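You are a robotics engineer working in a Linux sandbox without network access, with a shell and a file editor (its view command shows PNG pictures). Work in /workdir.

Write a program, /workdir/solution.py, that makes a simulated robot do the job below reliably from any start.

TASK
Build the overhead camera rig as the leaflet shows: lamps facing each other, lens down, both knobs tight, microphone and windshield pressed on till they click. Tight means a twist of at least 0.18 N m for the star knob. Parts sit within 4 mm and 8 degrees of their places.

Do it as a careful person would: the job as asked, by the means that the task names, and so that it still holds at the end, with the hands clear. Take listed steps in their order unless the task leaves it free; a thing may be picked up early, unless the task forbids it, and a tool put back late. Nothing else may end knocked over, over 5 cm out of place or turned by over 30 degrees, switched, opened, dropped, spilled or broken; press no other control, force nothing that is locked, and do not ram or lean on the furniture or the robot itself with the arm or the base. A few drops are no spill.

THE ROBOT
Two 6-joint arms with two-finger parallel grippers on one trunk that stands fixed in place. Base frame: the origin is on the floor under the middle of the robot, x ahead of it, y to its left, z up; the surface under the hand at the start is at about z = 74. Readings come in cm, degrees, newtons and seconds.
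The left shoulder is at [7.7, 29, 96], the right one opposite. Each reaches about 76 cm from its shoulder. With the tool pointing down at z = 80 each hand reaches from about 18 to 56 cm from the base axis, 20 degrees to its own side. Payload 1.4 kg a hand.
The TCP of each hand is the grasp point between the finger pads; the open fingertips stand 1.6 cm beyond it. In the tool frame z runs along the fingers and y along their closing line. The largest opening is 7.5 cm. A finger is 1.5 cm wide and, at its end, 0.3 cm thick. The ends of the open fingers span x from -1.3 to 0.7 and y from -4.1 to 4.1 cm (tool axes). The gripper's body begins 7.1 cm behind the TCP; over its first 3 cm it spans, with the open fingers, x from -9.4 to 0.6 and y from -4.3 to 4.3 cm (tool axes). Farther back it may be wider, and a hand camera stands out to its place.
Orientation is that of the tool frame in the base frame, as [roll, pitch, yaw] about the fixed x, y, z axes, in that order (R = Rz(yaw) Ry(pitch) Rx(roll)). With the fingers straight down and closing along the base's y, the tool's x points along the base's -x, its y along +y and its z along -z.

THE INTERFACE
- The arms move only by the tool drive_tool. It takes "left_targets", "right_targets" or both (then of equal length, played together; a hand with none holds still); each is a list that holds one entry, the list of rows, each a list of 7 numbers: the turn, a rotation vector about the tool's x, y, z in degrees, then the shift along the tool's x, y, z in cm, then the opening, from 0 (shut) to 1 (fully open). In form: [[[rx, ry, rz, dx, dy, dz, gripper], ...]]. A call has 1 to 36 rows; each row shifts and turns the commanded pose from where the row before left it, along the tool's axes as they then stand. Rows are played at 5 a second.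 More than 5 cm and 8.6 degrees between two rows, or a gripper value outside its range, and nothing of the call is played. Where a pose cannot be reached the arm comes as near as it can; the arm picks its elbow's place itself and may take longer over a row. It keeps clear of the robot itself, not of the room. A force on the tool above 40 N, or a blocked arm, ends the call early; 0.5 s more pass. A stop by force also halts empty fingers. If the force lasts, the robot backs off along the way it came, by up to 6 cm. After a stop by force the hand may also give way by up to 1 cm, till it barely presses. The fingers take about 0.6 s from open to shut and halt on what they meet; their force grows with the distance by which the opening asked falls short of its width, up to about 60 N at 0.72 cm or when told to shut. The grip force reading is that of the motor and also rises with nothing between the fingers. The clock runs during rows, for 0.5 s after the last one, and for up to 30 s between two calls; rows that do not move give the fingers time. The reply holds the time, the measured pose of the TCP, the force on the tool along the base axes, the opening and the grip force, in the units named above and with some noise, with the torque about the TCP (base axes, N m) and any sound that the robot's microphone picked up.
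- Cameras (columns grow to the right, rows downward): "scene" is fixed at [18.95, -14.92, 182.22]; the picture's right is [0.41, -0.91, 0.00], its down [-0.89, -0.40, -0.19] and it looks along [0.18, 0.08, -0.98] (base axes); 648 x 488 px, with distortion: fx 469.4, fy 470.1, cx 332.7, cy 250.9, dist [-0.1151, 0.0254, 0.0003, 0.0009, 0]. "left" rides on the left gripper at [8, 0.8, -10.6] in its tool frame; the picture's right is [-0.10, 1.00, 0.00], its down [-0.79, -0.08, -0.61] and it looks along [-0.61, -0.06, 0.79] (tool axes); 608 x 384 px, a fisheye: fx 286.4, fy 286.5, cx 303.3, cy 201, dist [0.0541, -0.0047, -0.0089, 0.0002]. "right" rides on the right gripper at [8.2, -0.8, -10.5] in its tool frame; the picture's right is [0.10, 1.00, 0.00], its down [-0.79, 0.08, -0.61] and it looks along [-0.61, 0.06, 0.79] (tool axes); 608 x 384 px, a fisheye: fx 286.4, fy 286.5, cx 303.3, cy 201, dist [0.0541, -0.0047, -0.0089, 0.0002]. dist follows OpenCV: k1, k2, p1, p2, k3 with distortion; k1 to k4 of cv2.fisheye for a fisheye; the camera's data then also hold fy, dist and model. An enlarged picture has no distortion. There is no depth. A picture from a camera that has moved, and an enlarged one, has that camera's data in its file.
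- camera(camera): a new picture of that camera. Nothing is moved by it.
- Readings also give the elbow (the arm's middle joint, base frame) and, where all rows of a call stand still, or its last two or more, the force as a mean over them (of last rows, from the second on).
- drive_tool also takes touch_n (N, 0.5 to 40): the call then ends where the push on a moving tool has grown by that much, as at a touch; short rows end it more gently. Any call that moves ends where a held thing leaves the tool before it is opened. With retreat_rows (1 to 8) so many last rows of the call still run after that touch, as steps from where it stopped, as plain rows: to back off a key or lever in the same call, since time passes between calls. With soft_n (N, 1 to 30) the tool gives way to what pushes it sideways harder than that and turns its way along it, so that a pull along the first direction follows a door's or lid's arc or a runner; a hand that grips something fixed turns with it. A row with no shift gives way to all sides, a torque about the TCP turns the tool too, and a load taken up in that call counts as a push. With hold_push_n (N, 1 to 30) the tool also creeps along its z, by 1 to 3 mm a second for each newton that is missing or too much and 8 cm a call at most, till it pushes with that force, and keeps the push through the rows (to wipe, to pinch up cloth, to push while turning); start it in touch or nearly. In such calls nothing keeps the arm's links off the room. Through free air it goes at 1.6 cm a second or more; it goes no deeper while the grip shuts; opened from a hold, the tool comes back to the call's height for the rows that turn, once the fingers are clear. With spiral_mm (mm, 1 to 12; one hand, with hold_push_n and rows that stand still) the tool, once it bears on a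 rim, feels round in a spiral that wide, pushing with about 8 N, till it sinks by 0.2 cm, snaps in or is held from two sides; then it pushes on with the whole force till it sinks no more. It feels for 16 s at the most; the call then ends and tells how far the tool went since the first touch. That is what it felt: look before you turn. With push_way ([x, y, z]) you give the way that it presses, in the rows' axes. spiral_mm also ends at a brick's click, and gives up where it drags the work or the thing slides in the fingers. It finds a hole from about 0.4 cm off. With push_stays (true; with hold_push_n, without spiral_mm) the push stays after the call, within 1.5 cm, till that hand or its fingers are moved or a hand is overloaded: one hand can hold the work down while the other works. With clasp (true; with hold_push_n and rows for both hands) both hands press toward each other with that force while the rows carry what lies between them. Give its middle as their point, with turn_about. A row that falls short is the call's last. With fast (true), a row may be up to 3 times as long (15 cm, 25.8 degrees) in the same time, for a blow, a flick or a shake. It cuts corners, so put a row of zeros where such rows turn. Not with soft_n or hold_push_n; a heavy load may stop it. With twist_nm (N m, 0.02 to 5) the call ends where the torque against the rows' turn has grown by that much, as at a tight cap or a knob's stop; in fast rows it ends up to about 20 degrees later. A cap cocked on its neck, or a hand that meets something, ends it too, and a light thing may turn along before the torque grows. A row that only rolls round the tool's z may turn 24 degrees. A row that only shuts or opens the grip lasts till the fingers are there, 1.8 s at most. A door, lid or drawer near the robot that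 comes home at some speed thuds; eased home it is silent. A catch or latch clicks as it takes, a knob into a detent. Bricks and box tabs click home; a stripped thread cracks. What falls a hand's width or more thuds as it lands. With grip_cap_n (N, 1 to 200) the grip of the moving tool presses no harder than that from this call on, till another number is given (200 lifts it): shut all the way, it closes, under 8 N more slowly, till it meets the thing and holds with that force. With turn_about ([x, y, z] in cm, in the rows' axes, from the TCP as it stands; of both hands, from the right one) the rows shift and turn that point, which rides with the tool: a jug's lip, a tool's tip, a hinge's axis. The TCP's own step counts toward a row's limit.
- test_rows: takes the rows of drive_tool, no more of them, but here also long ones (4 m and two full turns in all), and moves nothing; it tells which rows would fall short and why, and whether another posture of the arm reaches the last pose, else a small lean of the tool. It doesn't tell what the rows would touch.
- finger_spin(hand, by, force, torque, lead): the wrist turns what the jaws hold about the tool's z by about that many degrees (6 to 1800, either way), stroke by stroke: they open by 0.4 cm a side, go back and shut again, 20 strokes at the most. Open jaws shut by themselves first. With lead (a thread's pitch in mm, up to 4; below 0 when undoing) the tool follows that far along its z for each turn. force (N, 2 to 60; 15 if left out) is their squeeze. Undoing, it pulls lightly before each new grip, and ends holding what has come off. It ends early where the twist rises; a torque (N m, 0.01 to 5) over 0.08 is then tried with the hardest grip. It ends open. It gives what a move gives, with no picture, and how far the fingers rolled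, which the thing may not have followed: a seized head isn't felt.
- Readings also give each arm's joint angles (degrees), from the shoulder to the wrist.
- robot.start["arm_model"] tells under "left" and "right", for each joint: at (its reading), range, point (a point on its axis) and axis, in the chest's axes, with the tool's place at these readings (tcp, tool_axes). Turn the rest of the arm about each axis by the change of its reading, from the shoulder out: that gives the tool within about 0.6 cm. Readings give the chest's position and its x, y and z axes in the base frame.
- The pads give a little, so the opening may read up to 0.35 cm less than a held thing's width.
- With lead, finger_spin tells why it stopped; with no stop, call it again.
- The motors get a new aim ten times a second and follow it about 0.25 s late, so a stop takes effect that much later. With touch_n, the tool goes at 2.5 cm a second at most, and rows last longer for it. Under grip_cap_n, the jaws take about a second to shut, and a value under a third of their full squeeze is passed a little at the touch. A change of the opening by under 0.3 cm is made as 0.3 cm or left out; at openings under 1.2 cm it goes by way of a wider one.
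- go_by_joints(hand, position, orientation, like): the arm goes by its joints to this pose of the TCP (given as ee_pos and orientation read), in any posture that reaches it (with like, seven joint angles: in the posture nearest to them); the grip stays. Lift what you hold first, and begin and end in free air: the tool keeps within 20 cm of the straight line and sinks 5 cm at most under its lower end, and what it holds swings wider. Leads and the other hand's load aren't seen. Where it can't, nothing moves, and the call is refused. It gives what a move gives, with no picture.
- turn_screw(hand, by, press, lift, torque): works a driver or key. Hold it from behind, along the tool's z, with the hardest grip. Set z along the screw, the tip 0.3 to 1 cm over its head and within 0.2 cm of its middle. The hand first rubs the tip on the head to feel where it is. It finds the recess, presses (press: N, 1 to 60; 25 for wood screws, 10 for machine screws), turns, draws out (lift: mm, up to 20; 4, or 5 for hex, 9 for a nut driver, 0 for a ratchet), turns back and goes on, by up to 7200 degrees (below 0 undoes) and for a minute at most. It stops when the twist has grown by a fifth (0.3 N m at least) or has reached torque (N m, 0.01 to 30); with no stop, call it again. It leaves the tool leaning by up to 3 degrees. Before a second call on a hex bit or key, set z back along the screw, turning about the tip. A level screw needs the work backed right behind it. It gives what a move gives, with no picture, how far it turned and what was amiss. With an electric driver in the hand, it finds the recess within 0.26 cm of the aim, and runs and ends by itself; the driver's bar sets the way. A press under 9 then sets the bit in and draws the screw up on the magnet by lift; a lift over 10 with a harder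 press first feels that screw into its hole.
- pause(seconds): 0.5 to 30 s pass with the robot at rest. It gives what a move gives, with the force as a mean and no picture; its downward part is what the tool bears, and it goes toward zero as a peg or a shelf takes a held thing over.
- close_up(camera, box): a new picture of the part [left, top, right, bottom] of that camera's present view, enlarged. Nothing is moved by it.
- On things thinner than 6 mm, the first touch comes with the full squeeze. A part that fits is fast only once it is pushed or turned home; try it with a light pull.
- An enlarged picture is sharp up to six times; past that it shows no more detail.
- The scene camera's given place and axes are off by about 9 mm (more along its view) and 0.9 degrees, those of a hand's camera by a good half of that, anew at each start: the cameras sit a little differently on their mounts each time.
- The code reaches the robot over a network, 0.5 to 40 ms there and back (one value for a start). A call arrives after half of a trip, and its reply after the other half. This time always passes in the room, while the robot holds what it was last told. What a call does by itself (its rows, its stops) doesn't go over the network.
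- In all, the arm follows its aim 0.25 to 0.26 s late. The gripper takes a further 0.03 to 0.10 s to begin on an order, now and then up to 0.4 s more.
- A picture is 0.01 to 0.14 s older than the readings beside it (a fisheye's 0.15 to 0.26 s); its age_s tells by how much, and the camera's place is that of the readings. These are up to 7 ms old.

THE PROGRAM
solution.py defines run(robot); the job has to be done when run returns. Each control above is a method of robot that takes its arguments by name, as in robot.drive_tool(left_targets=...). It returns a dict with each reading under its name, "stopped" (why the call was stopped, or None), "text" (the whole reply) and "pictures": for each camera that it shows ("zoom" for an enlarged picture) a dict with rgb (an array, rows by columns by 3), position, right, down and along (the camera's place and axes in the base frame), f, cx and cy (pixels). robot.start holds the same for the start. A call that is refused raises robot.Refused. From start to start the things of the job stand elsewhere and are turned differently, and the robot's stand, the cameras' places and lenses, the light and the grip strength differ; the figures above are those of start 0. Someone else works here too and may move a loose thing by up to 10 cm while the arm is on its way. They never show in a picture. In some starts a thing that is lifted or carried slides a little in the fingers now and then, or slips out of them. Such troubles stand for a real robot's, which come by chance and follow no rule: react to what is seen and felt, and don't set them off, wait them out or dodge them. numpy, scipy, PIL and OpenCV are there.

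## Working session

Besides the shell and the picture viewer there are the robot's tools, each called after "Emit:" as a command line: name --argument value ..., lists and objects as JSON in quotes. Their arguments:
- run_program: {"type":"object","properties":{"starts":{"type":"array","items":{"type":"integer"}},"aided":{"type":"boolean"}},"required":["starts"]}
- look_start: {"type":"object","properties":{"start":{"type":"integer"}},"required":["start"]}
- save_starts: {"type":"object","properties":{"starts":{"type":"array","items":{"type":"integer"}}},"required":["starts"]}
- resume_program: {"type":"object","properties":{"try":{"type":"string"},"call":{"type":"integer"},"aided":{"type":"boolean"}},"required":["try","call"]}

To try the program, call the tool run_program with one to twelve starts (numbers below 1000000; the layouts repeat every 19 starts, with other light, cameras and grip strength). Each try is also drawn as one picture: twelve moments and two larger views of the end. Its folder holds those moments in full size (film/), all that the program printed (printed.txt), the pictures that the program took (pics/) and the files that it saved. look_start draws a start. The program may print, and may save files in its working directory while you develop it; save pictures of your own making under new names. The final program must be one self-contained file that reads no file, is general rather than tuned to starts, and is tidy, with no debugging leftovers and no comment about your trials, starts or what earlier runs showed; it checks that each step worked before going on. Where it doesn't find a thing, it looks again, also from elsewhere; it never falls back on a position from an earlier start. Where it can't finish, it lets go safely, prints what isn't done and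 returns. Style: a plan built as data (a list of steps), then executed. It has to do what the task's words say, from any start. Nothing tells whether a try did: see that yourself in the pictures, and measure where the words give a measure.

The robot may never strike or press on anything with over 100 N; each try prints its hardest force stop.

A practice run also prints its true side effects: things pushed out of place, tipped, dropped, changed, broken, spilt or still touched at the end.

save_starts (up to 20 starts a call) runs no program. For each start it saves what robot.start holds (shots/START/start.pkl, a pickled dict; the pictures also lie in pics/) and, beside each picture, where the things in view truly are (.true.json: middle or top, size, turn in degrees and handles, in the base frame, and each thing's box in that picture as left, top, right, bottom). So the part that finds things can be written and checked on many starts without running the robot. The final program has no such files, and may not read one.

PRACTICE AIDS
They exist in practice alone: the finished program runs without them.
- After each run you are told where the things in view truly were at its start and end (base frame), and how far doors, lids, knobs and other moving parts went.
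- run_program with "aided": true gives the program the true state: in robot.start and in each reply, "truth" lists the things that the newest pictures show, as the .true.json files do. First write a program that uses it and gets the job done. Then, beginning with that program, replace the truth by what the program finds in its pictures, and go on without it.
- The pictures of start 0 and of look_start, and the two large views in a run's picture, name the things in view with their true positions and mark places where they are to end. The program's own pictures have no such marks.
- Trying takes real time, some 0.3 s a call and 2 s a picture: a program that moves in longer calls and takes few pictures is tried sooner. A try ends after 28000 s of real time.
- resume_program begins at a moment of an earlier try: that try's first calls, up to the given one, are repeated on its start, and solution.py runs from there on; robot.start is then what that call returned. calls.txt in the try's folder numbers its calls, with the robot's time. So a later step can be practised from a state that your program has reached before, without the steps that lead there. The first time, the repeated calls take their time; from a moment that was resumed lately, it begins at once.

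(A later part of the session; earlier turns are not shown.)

View /workdir/tmp/sn.png

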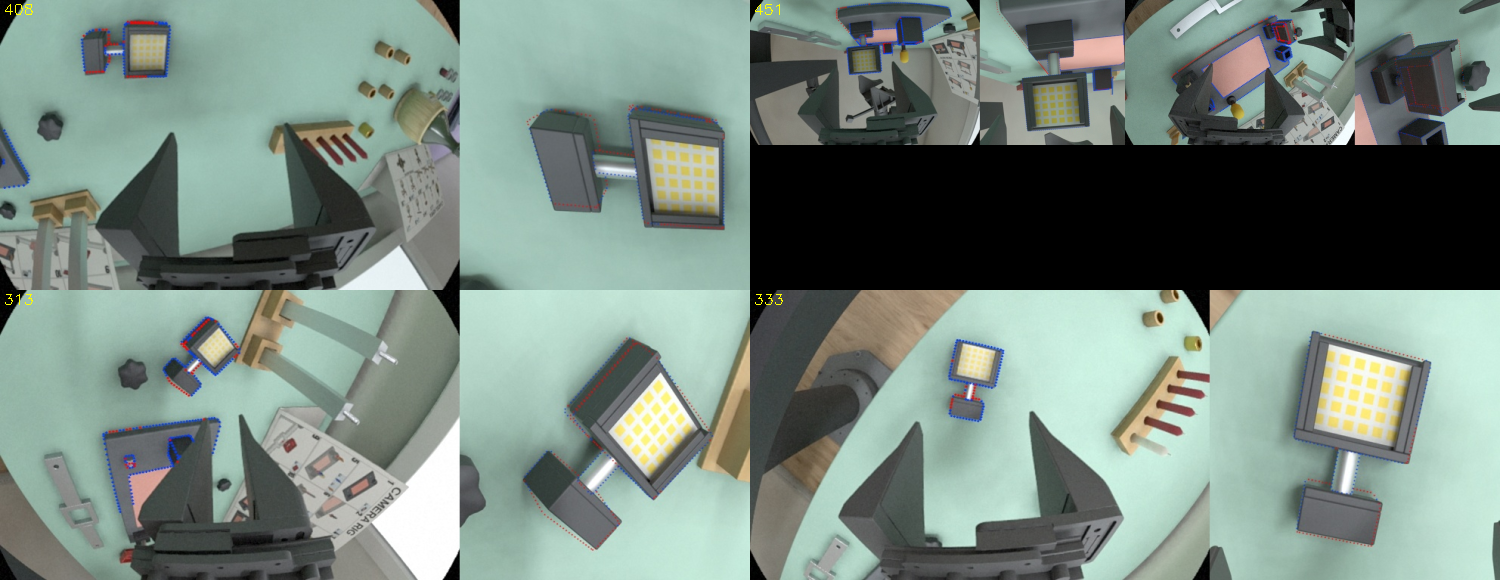

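```bash
cd /workdir; grep -n -A8 "def resting" dev/src/a_geom.py; f(){ grep -E "\] [a-z]|== |MISHAP|DROP |leg |blocked" runs/042_start$1/log.txt | awk -v a="$2" 'index($0,a){f=1} f' | head -$3 | sed -E 's/ +/ /g; s/ [0-9]+s\]//' | cut -c1-125; echo; }; f 305 "== orange" 9; f 1016 "== right post" 13; f 307 "== right post" 9; f 306 "== left post" 24; f 1016 "== left knob" 16
```

```text
212:    def resting(self, T):
213-        """The pose T, shifted so that the shape stands on the plane z = 0 with its middle over the origin."""
214-        return at(*-apply(T, self.middle)[:2], -apply(T, self.corners)[:, 2].min()) @ T
215-
216-    def outline(self):
217-        """Small balls (x, y, z, radius) along the edges of the shape's bounding box."""
218-        axes = [np.linspace(a, b, int((b - a) / 1.5) + 2) for a, b in zip(self.low + .1, self.high - .1)]
219-        points = grid(*axes).reshape(-1, 3)
220-        on_edge = (np.abs(points - self.middle) > self.high - self.middle - .11).sum(1) > 1
[402 == orange filter
[406 measure orange filter [0.86 0.84 0.84] 0.86 moved [ 0.04 0.1 0.05 -0.03 -0.57 0.88] right [-0.01 -0.01 -0.04 0.04 0.11 0
[406 leg right 3.84 width 0.3 lean 20.12 20.0 hold [-0.14 0. 6.21] via None
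[410 measure orange filter [0.88 0.81 0.68] 0.88 moved [-0.04 -0.01 -0.02 -0.74 0.38 0.17] right [-0.08 -0.06 0.18 -0.14 -0.0
[415 DROP orange filter [ 51.45 -21.5 87.53]
[417 MISHAP the arm was stopped: DROPPED
[422 measure lamp [0.86 0.83] 0.81 moved [ 0.03 -0.16 -0.03 1.26 -0.43 -0.8 ] right [-0.05 -0.04 -0.03 -0.07 0.39 0.06]
[461 orange filter [ 53.4 -34.9] score 1.00 support 0.13
[461 orange filter [ 54.2 -28.5] score 1.00 support 0.18

[515 == right post
[519 measure post [0.92 0.95 0.65] 0.88 moved [-0.03 0.02 0.04 0.04 -0.42 0.94] left [-0.14 0.01 0.51 0.29 0.5 0.18]
[519 leg left 6.74 width 2 lean 44.96 45.0 hold [-0.86 0. 12.28] via None
[523 measure post [0.9 0.87 0. ] 0.88 moved [-0.04 -0.04 0.02 0.11 0.08 0.61] left [ 0.06 -0.04 0.04 0.25 -0.07 -0.17]
[526 DROP post [43.09 26.78 87.04]
[528 MISHAP the arm was stopped: DROPPED
[535 measure post [0.78 0.86] 0.34 moved [-1.84 -0.14 -1.1 -0.6 7.68 -0.58] left [ 0.04 -0.37 -0.01 0.15 -0.09 -0.02] right [
[537 blocked [ -2.73 18.98 -15.31] [-3. 1.3 2.9]
[537 MISHAP the hand has met something
[549 post block [50.9 31.8] score 0.60 support 0.47
[549 post block [49. 36.3] score 0.55 support 0.35
[549 post block [48. 33.1] score 0.55 support 0.35
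[549 post block [43.6 18. ] score 0.49 support 0.23

[435 == right post
[439 measure post [0.87 0.93 0.78] 0.87 moved [-0.27 0.19 0.04 1.18 0.68 0.72] left [-0.11 -0.06 0.17 0.06 0.04 -0.07]
[439 leg left 3.68 width 2 lean 49.29 50.0 hold [-0.91 0. 10.26] via None
[443 measure post [0.87 0.92 0.89] 0.72 moved [ 0.04 0.05 0.03 -0.28 -0.14 -0.07] left [ 0.01 -0.11 0.08 0.01 -0.04 0.02]
[449 DROP post [56.17 23.01 86.51]
[451 MISHAP the arm was stopped: DROPPED
[460 measure post [0.88 0.89] 0.44 moved [-1.04 -0.06 -2.65 0.18 1.61 -0.17] left [ 0. -0.06 -0.01 -0.06 0.04 0.07] right [-0
[463 blocked [ 17.39 50.19 -44.84] [-3.5 2.9 -1.3]
[463 MISHAP the hand has met something

[598 == left post
[602 measure post [0.78 0.96 0.77] 0.49 moved [ 0.09 0.03 0.06 -0.04 0.06 -0.09] left [ 0.01 -0.03 0.16 0.25 -0.01 -0.15]
[602 leg left 3.45 width 2 lean 49.83 50.0 hold [-0.91 0. 7.76] via None
[606 measure post [0.92 0.96 0.5 ] 0.92 moved [-0.03 0.12 0.02 0.35 -0.42 -1.79] left [ 0.02 -0.05 0.07 0. 0.05 -0.05]
[613 DROP post [49.18 -5.66 91.14]
[615 MISHAP the arm was stopped: DROPPED
[623 measure post [0.61 0.73] 0.39 moved [ 2. -0.55 -2.51 -0.67 -15.7 -2.46] left [ 0.1 -0.23 0.06 -0.18 -0.29 -0.04] right [
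[629 measure post [0.54 0.86] 0.42 moved [-0.06 0. 0.04 0.01 -0.44 -0.09] left [ 0.05 0.08 0.06 -0.12 0.37 0.09] right [-0.04
[635 measure post [0.51 0.88] 0.45 moved [-0.03 -0. 0.19 0.02 -0.2 -0.57] left [ 0.08 -0.17 -0.06 0.16 0.14 0.25] right [-0.0
[640 measure post [0.52 0.85] 0.44 moved [-0.01 -0.01 0.23 0. -0.02 -0.45] left [ 0.04 -0.04 -0.02 0. 0.01 0.01] right [-0.01
[644 blocked [ 0.29 2.29 -5.04] [-1.6 2.4 -0.9]
[663 blocked [-3.11 0.99 5.22] [-1.7 -0.5 18.5]
[667 measure post [0.49 0.8 ] 0.39 moved [-0.14 0.03 -0.36 0.15 0.43 -0.59] left [-0.28 0.04 -0.29 0.08 -0.49 -0.09] right [-
[671 measure post [0.84 0.88] 0.38 moved [-2.09 0.03 -0.39 0.24 0.46 0.42] left [-0.29 0.07 -0.36 0.19 -0.43 -0.22] right [-0
[676 blocked [-3.48 -5.82 3.3 ] [-0.3 -0.8 17.6]
[680 measure post [0.73 0.85] 0.24 moved [-1.41 -0.16 0.59 -0.78 2.02 0.79] left [-0.07 -0.14 -0.02 -0.04 0.12 -0.08] right [
[684 measure post [0.9 0.9] 0.36 moved [-1.47 0.16 -2.19 0.7 9.08 8.4 ] left [-0.04 0. 0.04 0.01 0.11 -0.04] right [ 0.01 0.0
[686 blocked [13.49 1.18 22.49] [-1.8 -0.3 16.8]
[686 MISHAP the hand has met something
[702 star knob [ 40.7 -11. ] score 0.79 support 0.45
[702 star knob [45.8 -8.9] score 0.76 support 0.47
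[702 star knob [ 51.7 -28.1] score 0.74 support 0.50
[702 star knob [81.5 11.5] score 0.71 support 0.00
[702 star knob [ 51.2 -33.7] score 0.70 support 0.72

[1056 == left knob
[1060 measure star knob [0.84 0.73] 0.79 moved [-0.16 0.48 0.01 -0.06 -0.01 1.98] left [-0. 0.08 0.23 0.02 -0.29 0.14]
[1060 leg left 6.4 width 3.3 lean 15.05 15.0 hold [-0.1 0. 2.05] via None
[1064 measure star knob [0.86 0.68] 0.86 moved [ 0.12 -0.32 0.01 -0.03 0. 0.2 ] left [-0.01 -0.01 0.16 0.04 -0.25 -0.03]
[1068 DROP star knob [38.44 31.54 83.23]
[1070 MISHAP the arm was stopped: DROPPED
[1074 measure post [0. 0.8] 0.0 moved [-0.03 -0.09 -0.21 -0.08 -0.16 0.09] left [-0.16 -0.02 0.02 -0.22 0.07 0.06]
[1077 measure post [0.81 0.84] 0.81 moved [-0.04 -0.07 -0.17 0.32 0.04 0.27] left [ 0.03 -0.02 0.07 -0.03 -0.04 -0.01]
[1116 star knob [35.2 19.2] score 0.93 support 0.69
[1116 star knob [35.16 19.24] 0.64
[1119 measure star knob [0.75 0.77] 0.75 moved [ -0.14 -0.54 1.86 179.96 2.84 -0.04] left [ 0.02 -0.02 -0.05 -0.07 0.02 -0.03
[1119 leg left 4.86 width 3.3 lean 19.99 20.0 hold [-0.14 0. 2.06] via None
[1123 measure star knob [0.66 0.86] 0.66 moved [-0.03 -0.29 -0.02 0.09 0.06 0.06] left [ 0. 0.04 -0.22 -0.36 -0.06 0.14]
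[1126 blocked [ 4.62 -0.53 -2.19] [ 0.7 -1.6 0.6]
[1134 measure star knob [0.66 0.77 0.9 0.84] 0.6 moved [ 0.33 0.02 -0.23 0.37 0.02 0.5 ] left [-0. -0.02 -0. -0.03 0.13 -0.02
[1139 measure star knob [0.7 0.82 0.93 0.86] 0.68 moved [ 0.02 0. -0.02 0.11 0.17 0.07] left [ 0. -0.03 -0.01 -0.06 -0.03 0.0
```

```bash
cd /workdir && ls dev dev/src && wc -l dev/src/*.py && cat dev/src/a_geom.py dev/src/b_parts.py
```

```text
dev:
all0.py
base0.py
bed.py
build.py
dropcfg.txt
drops.py
dry.py
ed.py
exp1.py
exp2.py
firsts.py
lg
lib.py
lint.py
mont.py
refind.py
replay.py
resume.txt
shapefit.py
shapes0.py
sn.py
src
st
stat.py
stock.py
vis0.py

dev/src:
a_geom.py
b_parts.py
c_arm.py
d_lens.py
e_find.py
f_plan.py
g_robot.py
h_eyes.py
i_hands.py
j_plan.py
y_exp.py
z_debug.py
   252 dev/src/a_geom.py
   201 dev/src/b_parts.py
   247 dev/src/c_arm.py
   252 dev/src/d_lens.py
   173 dev/src/e_find.py
   355 dev/src/f_plan.py
   151 dev/src/g_robot.py
   263 dev/src/h_eyes.py
   371 dev/src/i_hands.py
   235 dev/src/j_plan.py
    10 dev/src/y_exp.py
   130 dev/src/z_debug.py
  2640 total
"""Builds the overhead camera rig of the leaflet with two arms.

The hands' cameras survey the table and calibrate the arms against the rig's base. For each step
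of PLAN the part is found, a grasp is chosen that suits both its present and its final place (by
way of the table if none does), and the part is lined up by sight, seated by feel and inspected.
Lengths are in cm, angles in degrees, forces in N. A pose is a 4 x 4 matrix.
"""
from contextlib import contextmanager, nullcontext, suppress
from copy import copy
from dataclasses import dataclass, replace
from functools import cached_property
from itertools import chain, compress, product

import cv2
import numpy as np
from scipy import linalg, ndimage
from scipy.spatial import ConvexHull
from scipy.spatial.transform import Rotation

TABLE = 74.0
UP = np.array([0.0, 0.0, 1.0])


class Mishap(Exception):
    """Something did not go as planned; the step is tried again."""


# ---------------------------------------------------------------------------------- geometry

def pose(position=(0, 0, 0), rotation=None):
    position = np.asarray(position, float)
    T = np.tile(np.eye(4), position.shape[:-1] + (1, 1))
    T[..., :3, 3] = position
    if rotation is not None:
        T[..., :3, :3] = rotation
    return T


def at(x=0, y=0, z=0):
    return pose(np.stack(np.broadcast_arrays(x, y, z), -1))


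def turn(axis, angle):
    angle = np.radians(angle)
    T = np.tile(np.eye(4), np.shape(angle) + (1, 1))
    i, j = (axis + 1) % 3, (axis + 2) % 3
    T[..., i, i] = T[..., j, j] = np.cos(angle)
    T[..., j, i] = np.sin(angle)
    T[..., i, j] = -np.sin(angle)
    return T


def rx(angle):
    return turn(0, angle)


def ry(angle):
    return turn(1, angle)


def rz(angle):
    return turn(2, angle)


def inv(T):
    R = np.swapaxes(T[..., :3, :3], -1, -2)
    return pose(-(R @ T[..., :3, 3:])[..., 0], R)


def apply(T, points):
    """Points given in the frame T (or in each of many frames), in T's parent frame."""
    points = np.asarray(points, float)
    shift = T[..., :3, 3] if points.ndim == 1 else T[..., None, :3, 3]
    return points @ np.swapaxes(T[..., :3, :3], -1, -2) + shift


def delta(A, B):
    """The shift and the rotation vector that lead from A to B, in A's axes."""
    D = inv(A) @ B
    return np.concatenate([D[..., :3, 3], Rotation.from_matrix(D[..., :3, :3]).as_rotvec(degrees=True)], -1)


def motion(d):
    """The pose that a shift and a rotation vector lead to."""
    d = np.array(d, float)
    return pose(d[..., :3], Rotation.from_rotvec(d[..., 3:], degrees=True).as_matrix())


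def length(v):
    return np.linalg.norm(v, axis=-1)


def unit(v):
    return v / (length(v)[..., None] + 1e-12)


def angle_between(a, b):
    return np.degrees(np.arccos(np.clip((unit(a) * unit(b)).sum(-1), -1, 1)))


def nearest_pose(poses, T):
    return poses[length(delta(poses, T)).argmin()]


def combine(A, B):
    """Every pose of A followed by every pose of B."""
    return (np.reshape(A, (-1, 1, 4, 4)) @ np.reshape(B, (1, -1, 4, 4))).reshape(-1, 4, 4)


def grid(*axes):
    return np.stack(np.meshgrid(*axes, indexing='ij'), -1).astype(float)


# ------------------------------------------------------------------------------------ shapes

COLOURS = {
    'table': (135, 175, 148), 'plate': (78, 78, 80), 'black': (38, 38, 38), 'pink': (225, 150, 135),
    'red': (160, 45, 42), 'yellow': (185, 150, 25), 'white': (150, 160, 150), 'wood': (175, 135, 80),
    'brass': (170, 135, 45), 'grey': (105, 103, 105), 'blue': (45, 85, 175), 'orange': (205, 115, 35),
    'led': (130, 120, 70), 'screen': None, 'steel': None, 'hole': None}
MATERIALS = list(COLOURS)


def box(x, y, z, rounding=0):
    """The corners of a box; x and y are either widths or ranges."""
    x, y = [(-a / 2, a / 2) if np.isscalar(a) else a for a in (x, y)]
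    corners = grid(x, y, z).reshape(-1, 3)
    if not rounding:
        return corners
    outward = np.sign(corners - corners.mean(0))[:, None]
    octant = unit(np.array([[1, 0, 0], [0, 1, 0], [0, 0, 1], [7, 4, 0], [4, 7, 0], [7, 0, 4],
                            [4, 0, 7], [0, 7, 4], [0, 4, 7], [1, 1, 1]]))
    return (corners[:, None] + rounding * outward * (octant - 1)).reshape(-1, 3)


def lathe(*profile, sides=24):
    """A solid of revolution about z, from pairs of radius and height."""
    return apply(rz((np.arange(sides) + .5) * 360 / sides), [[r, 0, z] for r, z in profile]).reshape(-1, 3)


def walls(outer, inner, z):
    (X, Y), (x, y) = np.divide(outer, 2), np.divide(inner, 2)
    return [box((-X, -x), (-Y, Y), z), box((x, X), (-Y, Y), z), box((-X, X), (y, Y), z), box((-X, X), (-Y, -y), z)]


def twice(solids, x=0, y=0):
    """The solids moved by x and y, and their mirror images (across x, unless y is given)."""
    mirror = [1, -1, 1] if y else [-1, 1, 1]
    return [(s + [x, y, 0]) * m for s in solids for m in (1, mirror)]


class Shape:
    """A union of convex solids, given as lists of corner points under the names of their materials."""

    def __init__(self, **solids):
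        pieces = [(points, name) for name, group in solids.items() for points in group]
        self.solids = [points for points, _ in pieces]
        self.material = np.array([MATERIALS.index(name) for _, name in pieces])
        self.corners = np.vstack(self.solids)
        edges, normals, planes, offset = [], [], [], 0
        for points in self.solids:
            hull = ConvexHull(points)
            faces = hull.equations
            planes.append(faces[np.unique(faces.round(4) + 0.0, axis=0, return_index=True)[1]])
            for i, neighbours in enumerate(hull.neighbors):
                for k, j in enumerate(neighbours):
                    if j > i and faces[i, :3] @ faces[j, :3] < .9999:
                        edges.append(np.delete(hull.simplices[i], k) + offset)
                        normals.append(faces[[i, j], :3])
            offset += len(points)
        self.edges, self.normals, self.planes = np.array(edges), np.array(normals), np.vstack(planes)
        self.crease = (self.normals[:, 0] * self.normals[:, 1]).sum(1) < .77
        self.owner = np.repeat(np.arange(len(planes)), [len(p) for p in planes])
        self.first = np.searchsorted(self.owner, np.arange(len(planes)))
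        self.low, self.high = self.corners.min(0), self.corners.max(0)
        self.middle = (self.low + self.high) / 2
        self.radius = length(self.corners - self.middle).max()
        self.bounds = box(*zip(self.low, self.high))
        self.blocks = []
        for points in self.solids:
            middle, half = (points.max(0) + points.min(0)) / 2, np.ptp(points, axis=0) / 2
            reach = length((points - middle)[:, :2]).max()
            self.blocks.append((middle, half, reach if np.pi * reach ** 2 < 4 * half[0] * half[1] else 0))

    def cast(self, origin, rays):
        """Distance, face normal and material where each ray first meets the shape."""
        slope = rays @ self.planes[:, :3].T
        t = -(self.planes[:, :3] @ origin + self.planes[:, 3]) / np.where(slope == 0, 1e-12, slope)
        entering = np.where(slope < 0, t, -1e9)
        near = np.maximum.reduceat(entering, self.first, axis=1)
        far = np.minimum.reduceat(np.where(slope >= 0, t, 1e9), self.first, axis=1)
        near = np.where((near < far) & (near > 0), near, np.inf)
        solid = near.argmin(1)
        face = np.where(self.owner == solid[:, None], entering, -np.inf).argmax(1)
        return near.min(1), self.planes[face, :3], self.material[solid]

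    def outside(self, points):
        """How far the points lie outside the nearest solid's faces; negative within."""
        heights = points @ self.planes[:, :3].T + self.planes[:, 3]
        return np.maximum.reduceat(heights, self.first, axis=-1).min(-1)

    def distance(self, points):
        """The points' signed distance from the boxes and cylinders that enclose the solids."""
        nearest = np.inf
        for middle, half, radius in self.blocks:
            d = np.abs(points - middle) - half
            if radius:
                d = np.stack([length((points - middle)[..., :2]) - radius, d[..., 2]], -1)
            nearest = np.minimum(nearest, length(np.maximum(d, 0)) + np.minimum(d.max(-1), 0))
        return nearest

    def resting(self, T):
        """The pose T, shifted so that the shape stands on the plane z = 0 with its middle over the origin."""
        return at(*-apply(T, self.middle)[:2], -apply(T, self.corners)[:, 2].min()) @ T

    def outline(self):
        """Small balls (x, y, z, radius) along the edges of the shape's bounding box."""
        axes = [np.linspace(a, b, int((b - a) / 1.5) + 2) for a, b in zip(self.low + .1, self.high - .1)]
        points = grid(*axes).reshape(-1, 3)
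        on_edge = (np.abs(points - self.middle) > self.high - self.middle - .11).sum(1) > 1
        return np.c_[points[on_edge], np.full(on_edge.sum(), .1)]


class Frame:
    """A pose relative to a parent frame (or to the robot's base), with or without a shape."""

    def __init__(self, T, parent=None, shape=None):
        self.T, self.parent, self.shape = T, parent, shape

    @property
    def world(self):
        return self.T if self.parent is None else self.parent.world @ self.T

    def rides_on(self, frame):
        return self is frame or (self.parent is not None and self.parent.rides_on(frame))

    def attach(self, parent):
        self.T = self.world if parent is None else inv(parent.world) @ self.world
        self.parent = parent


class Span(Frame):
    """A level frame midway between two others, with its x from the first to the second."""

    def __init__(self, first, second):
        super().__init__(np.eye(4))
        self.ends = first, second

    @property
    def world(self):
        a, b = [end.world[:3, 3] for end in self.ends]
        return pose((a + b) / 2) @ rz(np.degrees(np.arctan2(*(b - a)[1::-1])))


# ------------------------------------------------------------------------------------- parts

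FINGERTIP = np.array([[.6, 0, 1.6], [-.75, 0, 1.6]])     # its corners, in the tool's frame


def pinch(spot, width, closing, cost=0.0, above=-99.0, below=99.0, within=99.0):
    """Grasps of a spot from all around one closing line ('x', '-x', 'y', '-y' or 'z' of the part).

    The fingertips stay `above` and `below` given heights, and `within` a distance past the spot
    sideways, where a table may be. Gives each tool pose with its width and cost."""
    line = {'x': rz(90), '-x': rz(-90), 'y': rz(0), '-y': rz(180), 'z': rx(90)}[closing]
    grasps = []
    for tilt in (180,) if closing == 'z' else range(0, 360, 5):
        T = ry(tilt) @ at(z=-.4)
        tips = apply(T, FINGERTIP)
        way = np.sign(T[0, 2].round(3))
        back = max(0, (way * tips[:, 0]).max() - within)
        lowest, highest = spot[2] + np.sort(tips[:, 2])
        up = max(0, above - lowest) if T[2, 2] < .2 else min(0, below - highest)
        grasps.append((pose(spot) @ line @ at(-way * back, 0, up) @ T, width, cost))
    return grasps


@dataclass(eq=False)
class Kind:
    """A sort of thing. Its frame has z up as it is built in, and its origin in the middle of its foot."""
    name: str
    shape: Shape
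    colours: list        # the colour classes by which it is found
    folds: int           # its symmetry about z
    rests: list          # the ways it can lie on the table, the usual one first
    grasps: list = ()
    squeeze: float = 60
    depth: float = 0     # how far it sinks from first meeting its seat
    lead: float = .2     # and how far till it is sure to be in
    push: float = 8
    clicks: bool = False
    mouths: tuple = (0,)    # where along its x it meets its seat
    corner: tuple = ()      # for a close fit with no lead-in: a corner of the face that enters first
    reversible: bool = False    # whether it is the same upside down
    waist: float = 0    # the height about which it looks much alike, though not the same, when turned end for end

    def __post_init__(self):
        self.symmetries = rz(np.arange(self.folds) * 360 / self.folds)
        if self.reversible:
            self.symmetries = combine([UPRIGHT, at(z=self.shape.high[2]) @ INVERTED], self.symmetries)
        self.round = self.folds > 6
        self.few_symmetries = self.symmetries[::3 if self.round else 1]
        self.rests = [self.shape.resting(R) for R in self.rests]

    def period(self, rest):
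        """The least turn on the table after which it looks the same."""
        return 360 / self.folds if abs(rest[2, 2]) > .99 else 360

    @cached_property
    def holds(self):
        """The grasps in which the pads, and only they, touch the part: tool poses, widths and costs."""
        pad = grid(np.arange(.6, -8, -.2), [1], np.arange(1.6, -6, -.2)).reshape(-1, 3)
        pad = pad[pad[:, 0] > np.interp(pad[:, 2], [-5.6, -4.3, -1.6, 1.6], [-9.4, -6.3, -3.2, -.75])]
        palm = np.array(PALM_BALLS)
        holds = []
        for T, width, cost in self.grasps:
            gaps, backs = [np.array([self.shape.outside(apply(T, pad * [1, side * y, 1])) for side in (1, -1)])
                           for y in (width / 2, width / 2 + .3)]
            patch = pad[(gaps.max(0) < .12) & (pad[:, 2] > -2)]
            room = (self.shape.distance(apply(T, palm[:, :3])) - palm[:, 3]).min()
            if len(patch) > 1 and gaps.min() > -.07 and backs.min() > .15 and room > 0:
                holds.append((T, width, cost + .5 / length(patch.std(0)) + 15 * (len(patch) < 6)))
        return tuple(map(np.array, zip(*holds)))


def star():
    """The knob's six lobes, as three crossed slabs and a round core."""
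    lobe = [apply(rz([a, -a]), [r, 0, z]) for r, a in [(1.66, 3), (1.59, 9), (1.51, 15), (1.3, 30)] for z in (.7, 1.8)]
    slabs = [apply(rz([a, a + 180]), np.vstack(lobe)).reshape(-1, 3) for a in (30, 90, 150)]
    return slabs + [lathe((1.365, .7), (1.365, 1.8))]


UPRIGHT, INVERTED = rz(0), rx(180)
MAT = 1.66      # the height of the mat on the rig's base

BASE = Kind('base', Shape(
    plate=[box(17, 32, (0, 1.65), .2)],
    pink=[box((-5.86, 4.72), 17.04, (1, MAT))],
    black=twice(walls((3.16, 3.16), (2.08, 2.08), (1.65, 5.4)), 1.94, 13),
    steel=twice([lathe((.85, 1.65), (.85, 2.55), (.58, 3), sides=4)], -5.5, 12),
    brass=[lathe((.35, 1.65), (.35, 2), (.22, 2.4), sides=16) + [6.75, -7, 0]]), ['pink'], 1, [UPRIGHT])

POST_BLOCK = Kind('post block', Shape(
    wood=[box(11.6, 5.6, (0, .56))] + twice(walls((4, 4), (2.36, 2.36), (.56, 2.76)), 3.3)), ['wood'], 2, [UPRIGHT])

FILTER_BLOCK = Kind('filter block', Shape(
    wood=[box(12.4, 4.4, (0, .56))] + twice(walls((5.6, 1.76), (4.45, .45), (.56, 2.18)), 3.3)),
    ['wood', 'blue'], 2, [UPRIGHT])

MICROPHONE = Kind('microphone', Shape(
    black=[lathe((1.4, 0), (1.4, 1)), lathe((1, 1), (.7, 1.3)), lathe((.7, 1), (.7, 3.4))],
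    brass=[lathe((1.03, 3.4), (1.03, 3.8))],
    grey=[lathe((.7, 3.8), (.7, 5.7), (.48, 6))]), ['black', 'pale', 'wood'], 36, [ry(97), UPRIGHT],
    pinch((0, 0, 5), 1.4, 'y', above=4.2, within=.55) + pinch((0, 0, 2.3), 1.4, 'y', within=.8)
    + pinch((0, 0, .6), 2.8, 'y', above=.2, within=1.1) + pinch((0, 0, 3.6), 2.06, 'y', 1, within=.7),
    depth=.75, push=30, clicks=True)

WINDSHIELD = Kind('windshield', Shape(
    yellow=[lathe((1.32, 0), (1.5, .3), (1.5, 2.63), (1.22, 3.34), (.61, 3.75), (.1, 3.8))],
    hole=[lathe((.76, -.01), (.76, .1))]), ['yellow'], 36, [ry(90), UPRIGHT],
    pinch((0, 0, 1.6), 3, 'y', within=1.1) + pinch((0, 0, 1.9), 3.7, 'z', 3), depth=2.2, push=30, clicks=True)

LAMP = Kind('lamp', Shape(
    black=[box(3.4, 3.4, (0, 1.9), .06), box(5, (-1.3, .6), (3.8, 8), .15), box(5, (.6, 1.35), (3.7, 4.1))]
    + twice([box((2.17, 2.5), (.6, 1.35), (4.1, 7.9)), box((1.78, 2.17), (1.04, 1.35), (4.1, 7.62))]),
    steel=[lathe((.5, 1.9), (.5, 3.8), sides=12)],
    led=[box(4.3, (.5, .62), (4.2, 7.7))]), ['black', 'wood'], 1, [UPRIGHT, rx(84), rx(-87), ry(96), ry(-96), INVERTED],
    [g for sign in ('', '-') for g in pinch((0, -.1, 6.3), 5, sign + 'x', .3, within=1)
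     + pinch((0, -.1, 5.2), 5, sign + 'x', within=1)
     + pinch((0, -.35, 7.4), 1.9, sign + 'y', .7, above=6.8) + pinch((0, 0, 1), 3.4, sign + 'y', 1, above=.3)
     + pinch((0, 0, 1), 3.4, sign + 'x', 1, above=.3)], depth=1.35, push=12)

BLUE_FILTER, ORANGE_FILTER = [Kind(
    colour + ' filter', Shape(**{colour: [box(4.2, .3, (0, 5.8))]}), [colour, 'pale'], 2, [rx(90)],
    pinch((0, 0, 5), .3, 'y', above=4.5) + pinch((0, 0, 5), 4.2, 'x', 4, above=4.25)
    + pinch((0, 0, 5), 4.2, 'x', 15, above=4.25, within=.05),
    squeeze=30, depth=3.9, lead=.65, push=17, reversible=True) for colour in ('blue', 'orange')]

POST = Kind('post', Shape(
    steel=[np.vstack([box(2, 2, (.45, 15)), box(1.3, 1.3, (0, 0))]),
           lathe((.3, 15), (.3, 16.6), (.18, 16.8), sides=12)]), ['pale'], 4, [ry(90)],
    [g for z in (7.5, 10, 12, 13.8) for g in pinch((0, 0, z), 2, 'y', 2 / (15 - z), within=.8)],
    depth=3.75, push=10, waist=7.6)

BAR = Kind('cross bar', Shape(
    steel=walls((7.05, 5.5), (4.8, 3.6), (0, 1)) + twice([box((3.5, 14.6), 2.55, (0, 1))]),
    hole=twice([lathe((.38, .9), (.38, 1.005), sides=16)], 13)), ['pale'], 2, [UPRIGHT],
    [g for x in (0, 2, -2) for g in pinch((x, 0, .5), 5.5, 'y', .6 * abs(x), above=.15)]
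    + [g for x in (5.5, -5.5) for g in pinch((x, 0, .5), 2.55, 'y', 5, above=.15)]
    + [g for y in (2.7, -2.7) for g in pinch((0, y, .5), 7.05, 'x', 11, above=.15)], depth=1.8, mouths=(-13, 13))

KNOB = Kind('star knob', Shape(
    black=[lathe((.9, 0), (.9, .7))] + star()), ['black'], 6, [UPRIGHT, INVERTED, rx(90)],
    pinch((0, 0, 1.2), 3.3, 'y', 0, .35, 1.6) + pinch((0, 0, 1.2), 3, 'x', 30, .35, 1.6, 1.1), depth=.85, push=5)

CRADLE = Kind('cradle', Shape(
    red=walls((6.7, 4.9), (6, 4.22), (1.4, 2.4)) + walls((6.7, 4.9), (2.74, 2.74), (1, 1.4))
    + walls((4.6, 3.4), (2.74, 2.74), (0, 1))), ['red'], 2, [UPRIGHT, INVERTED, rx(90), ry(90)],
    pinch((0, 0, 1.8), 4.9, 'y', 0, 1.35, 2.15) + pinch((0, 0, 1.8), 6.7, 'x', 1.5, 1.35, 2.15),
    depth=1, push=5, corner=(2.3, 1.7, 0))

CAMERA = Kind('camera', Shape(
    white=[box(5.8, 4, (1, 3.79), .4)], screen=[box(4.4, 3, (3.6, 3.8))],
    black=[lathe((1.2, 0), (1.2, 1))]), ['pale', 'black'], 2, [UPRIGHT, INVERTED, rx(90), ry(90)],
    pinch((0, 0, 2.8), 4, 'y', 0, 2.4, 3.4) + pinch((0, 0, 2.8), 5.8, 'x', .3, 2.4, 3.4),
    depth=1, push=5, corner=(2.9, 2, 1))


# What is to be found, the more striking things first, and the blocks in whose slots some of them stand.
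INVENTORY = [POST_BLOCK, POST, POST, FILTER_BLOCK, BLUE_FILTER, ORANGE_FILTER, CRADLE, WINDSHIELD, BAR, LAMP, LAMP,
             CAMERA, MICROPHONE, KNOB, KNOB]
BLOCK_OF = {POST: POST_BLOCK, BLUE_FILTER: FILTER_BLOCK, ORANGE_FILTER: FILTER_BLOCK}
SLOTS = at([-3.3, 3.3], 0, .6)


class Thing(Frame):
    """A thing on the table or in the rig. Its stance gives the covariance with which it may lie off its pose."""

    def __init__(self, kind, T, parent=None, stance=None):
        super().__init__(T, parent, kind.shape)
        self.kind, self.stance = kind, stance
        self.rivals = []        # other poses that a closer look may yet bear out
        self.origins = []       # where it has lain on the table
        self.hold = None        # the tool's pose on it, as it was last meant to be taken
        self.entered = False    # whether it stands straight in its seat's mouth, or deeper
        self.turned = 0         # how far it has been screwed on

    @property
    def middle(self):
        return apply(self.world, self.shape.middle)

    @property
    def region(self):
        return self.middle + 1.2 * (apply(self.world, self.shape.bounds) - self.middle)

    @property
    def flat(self):
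        """Whether it lies so low that the fingertips have to touch the table to take it."""
        return np.ptp(self.region[:, 2]) < .8

    def both_ways(self):
        """Its pose, and the same end for end if it lies on its side and could be mistaken so."""
        waist = pose(apply(self.world, [0, 0, self.kind.waist]))
        lying = self.parent is None and self.kind.waist and abs(self.T[2, 2]) < .5
        return [self.T, waist @ rz(180) @ inv(waist) @ self.T] if lying else [self.T]

    def variants(self):
        """Its pose, and other ways in which it could lie on the same spot."""
        spot, radius = at(*self.middle[:2], apply(self.world, self.shape.corners)[:, 2].min()), self.shape.radius
        poses = spot @ rz(np.array([0, -45, 45, -90, 90]) / radius) @ inv(spot) @ self.world
        if radius > 6:
            return list(combine(poses, at([0, -1.5, 1.5, 0, 0], [0, 0, 0, -.8, .8])))
        return [*poses, *[spot @ rz(yaw) @ R for R in self.kind.rests for yaw in np.arange(0, self.kind.period(R), 30)]]
```

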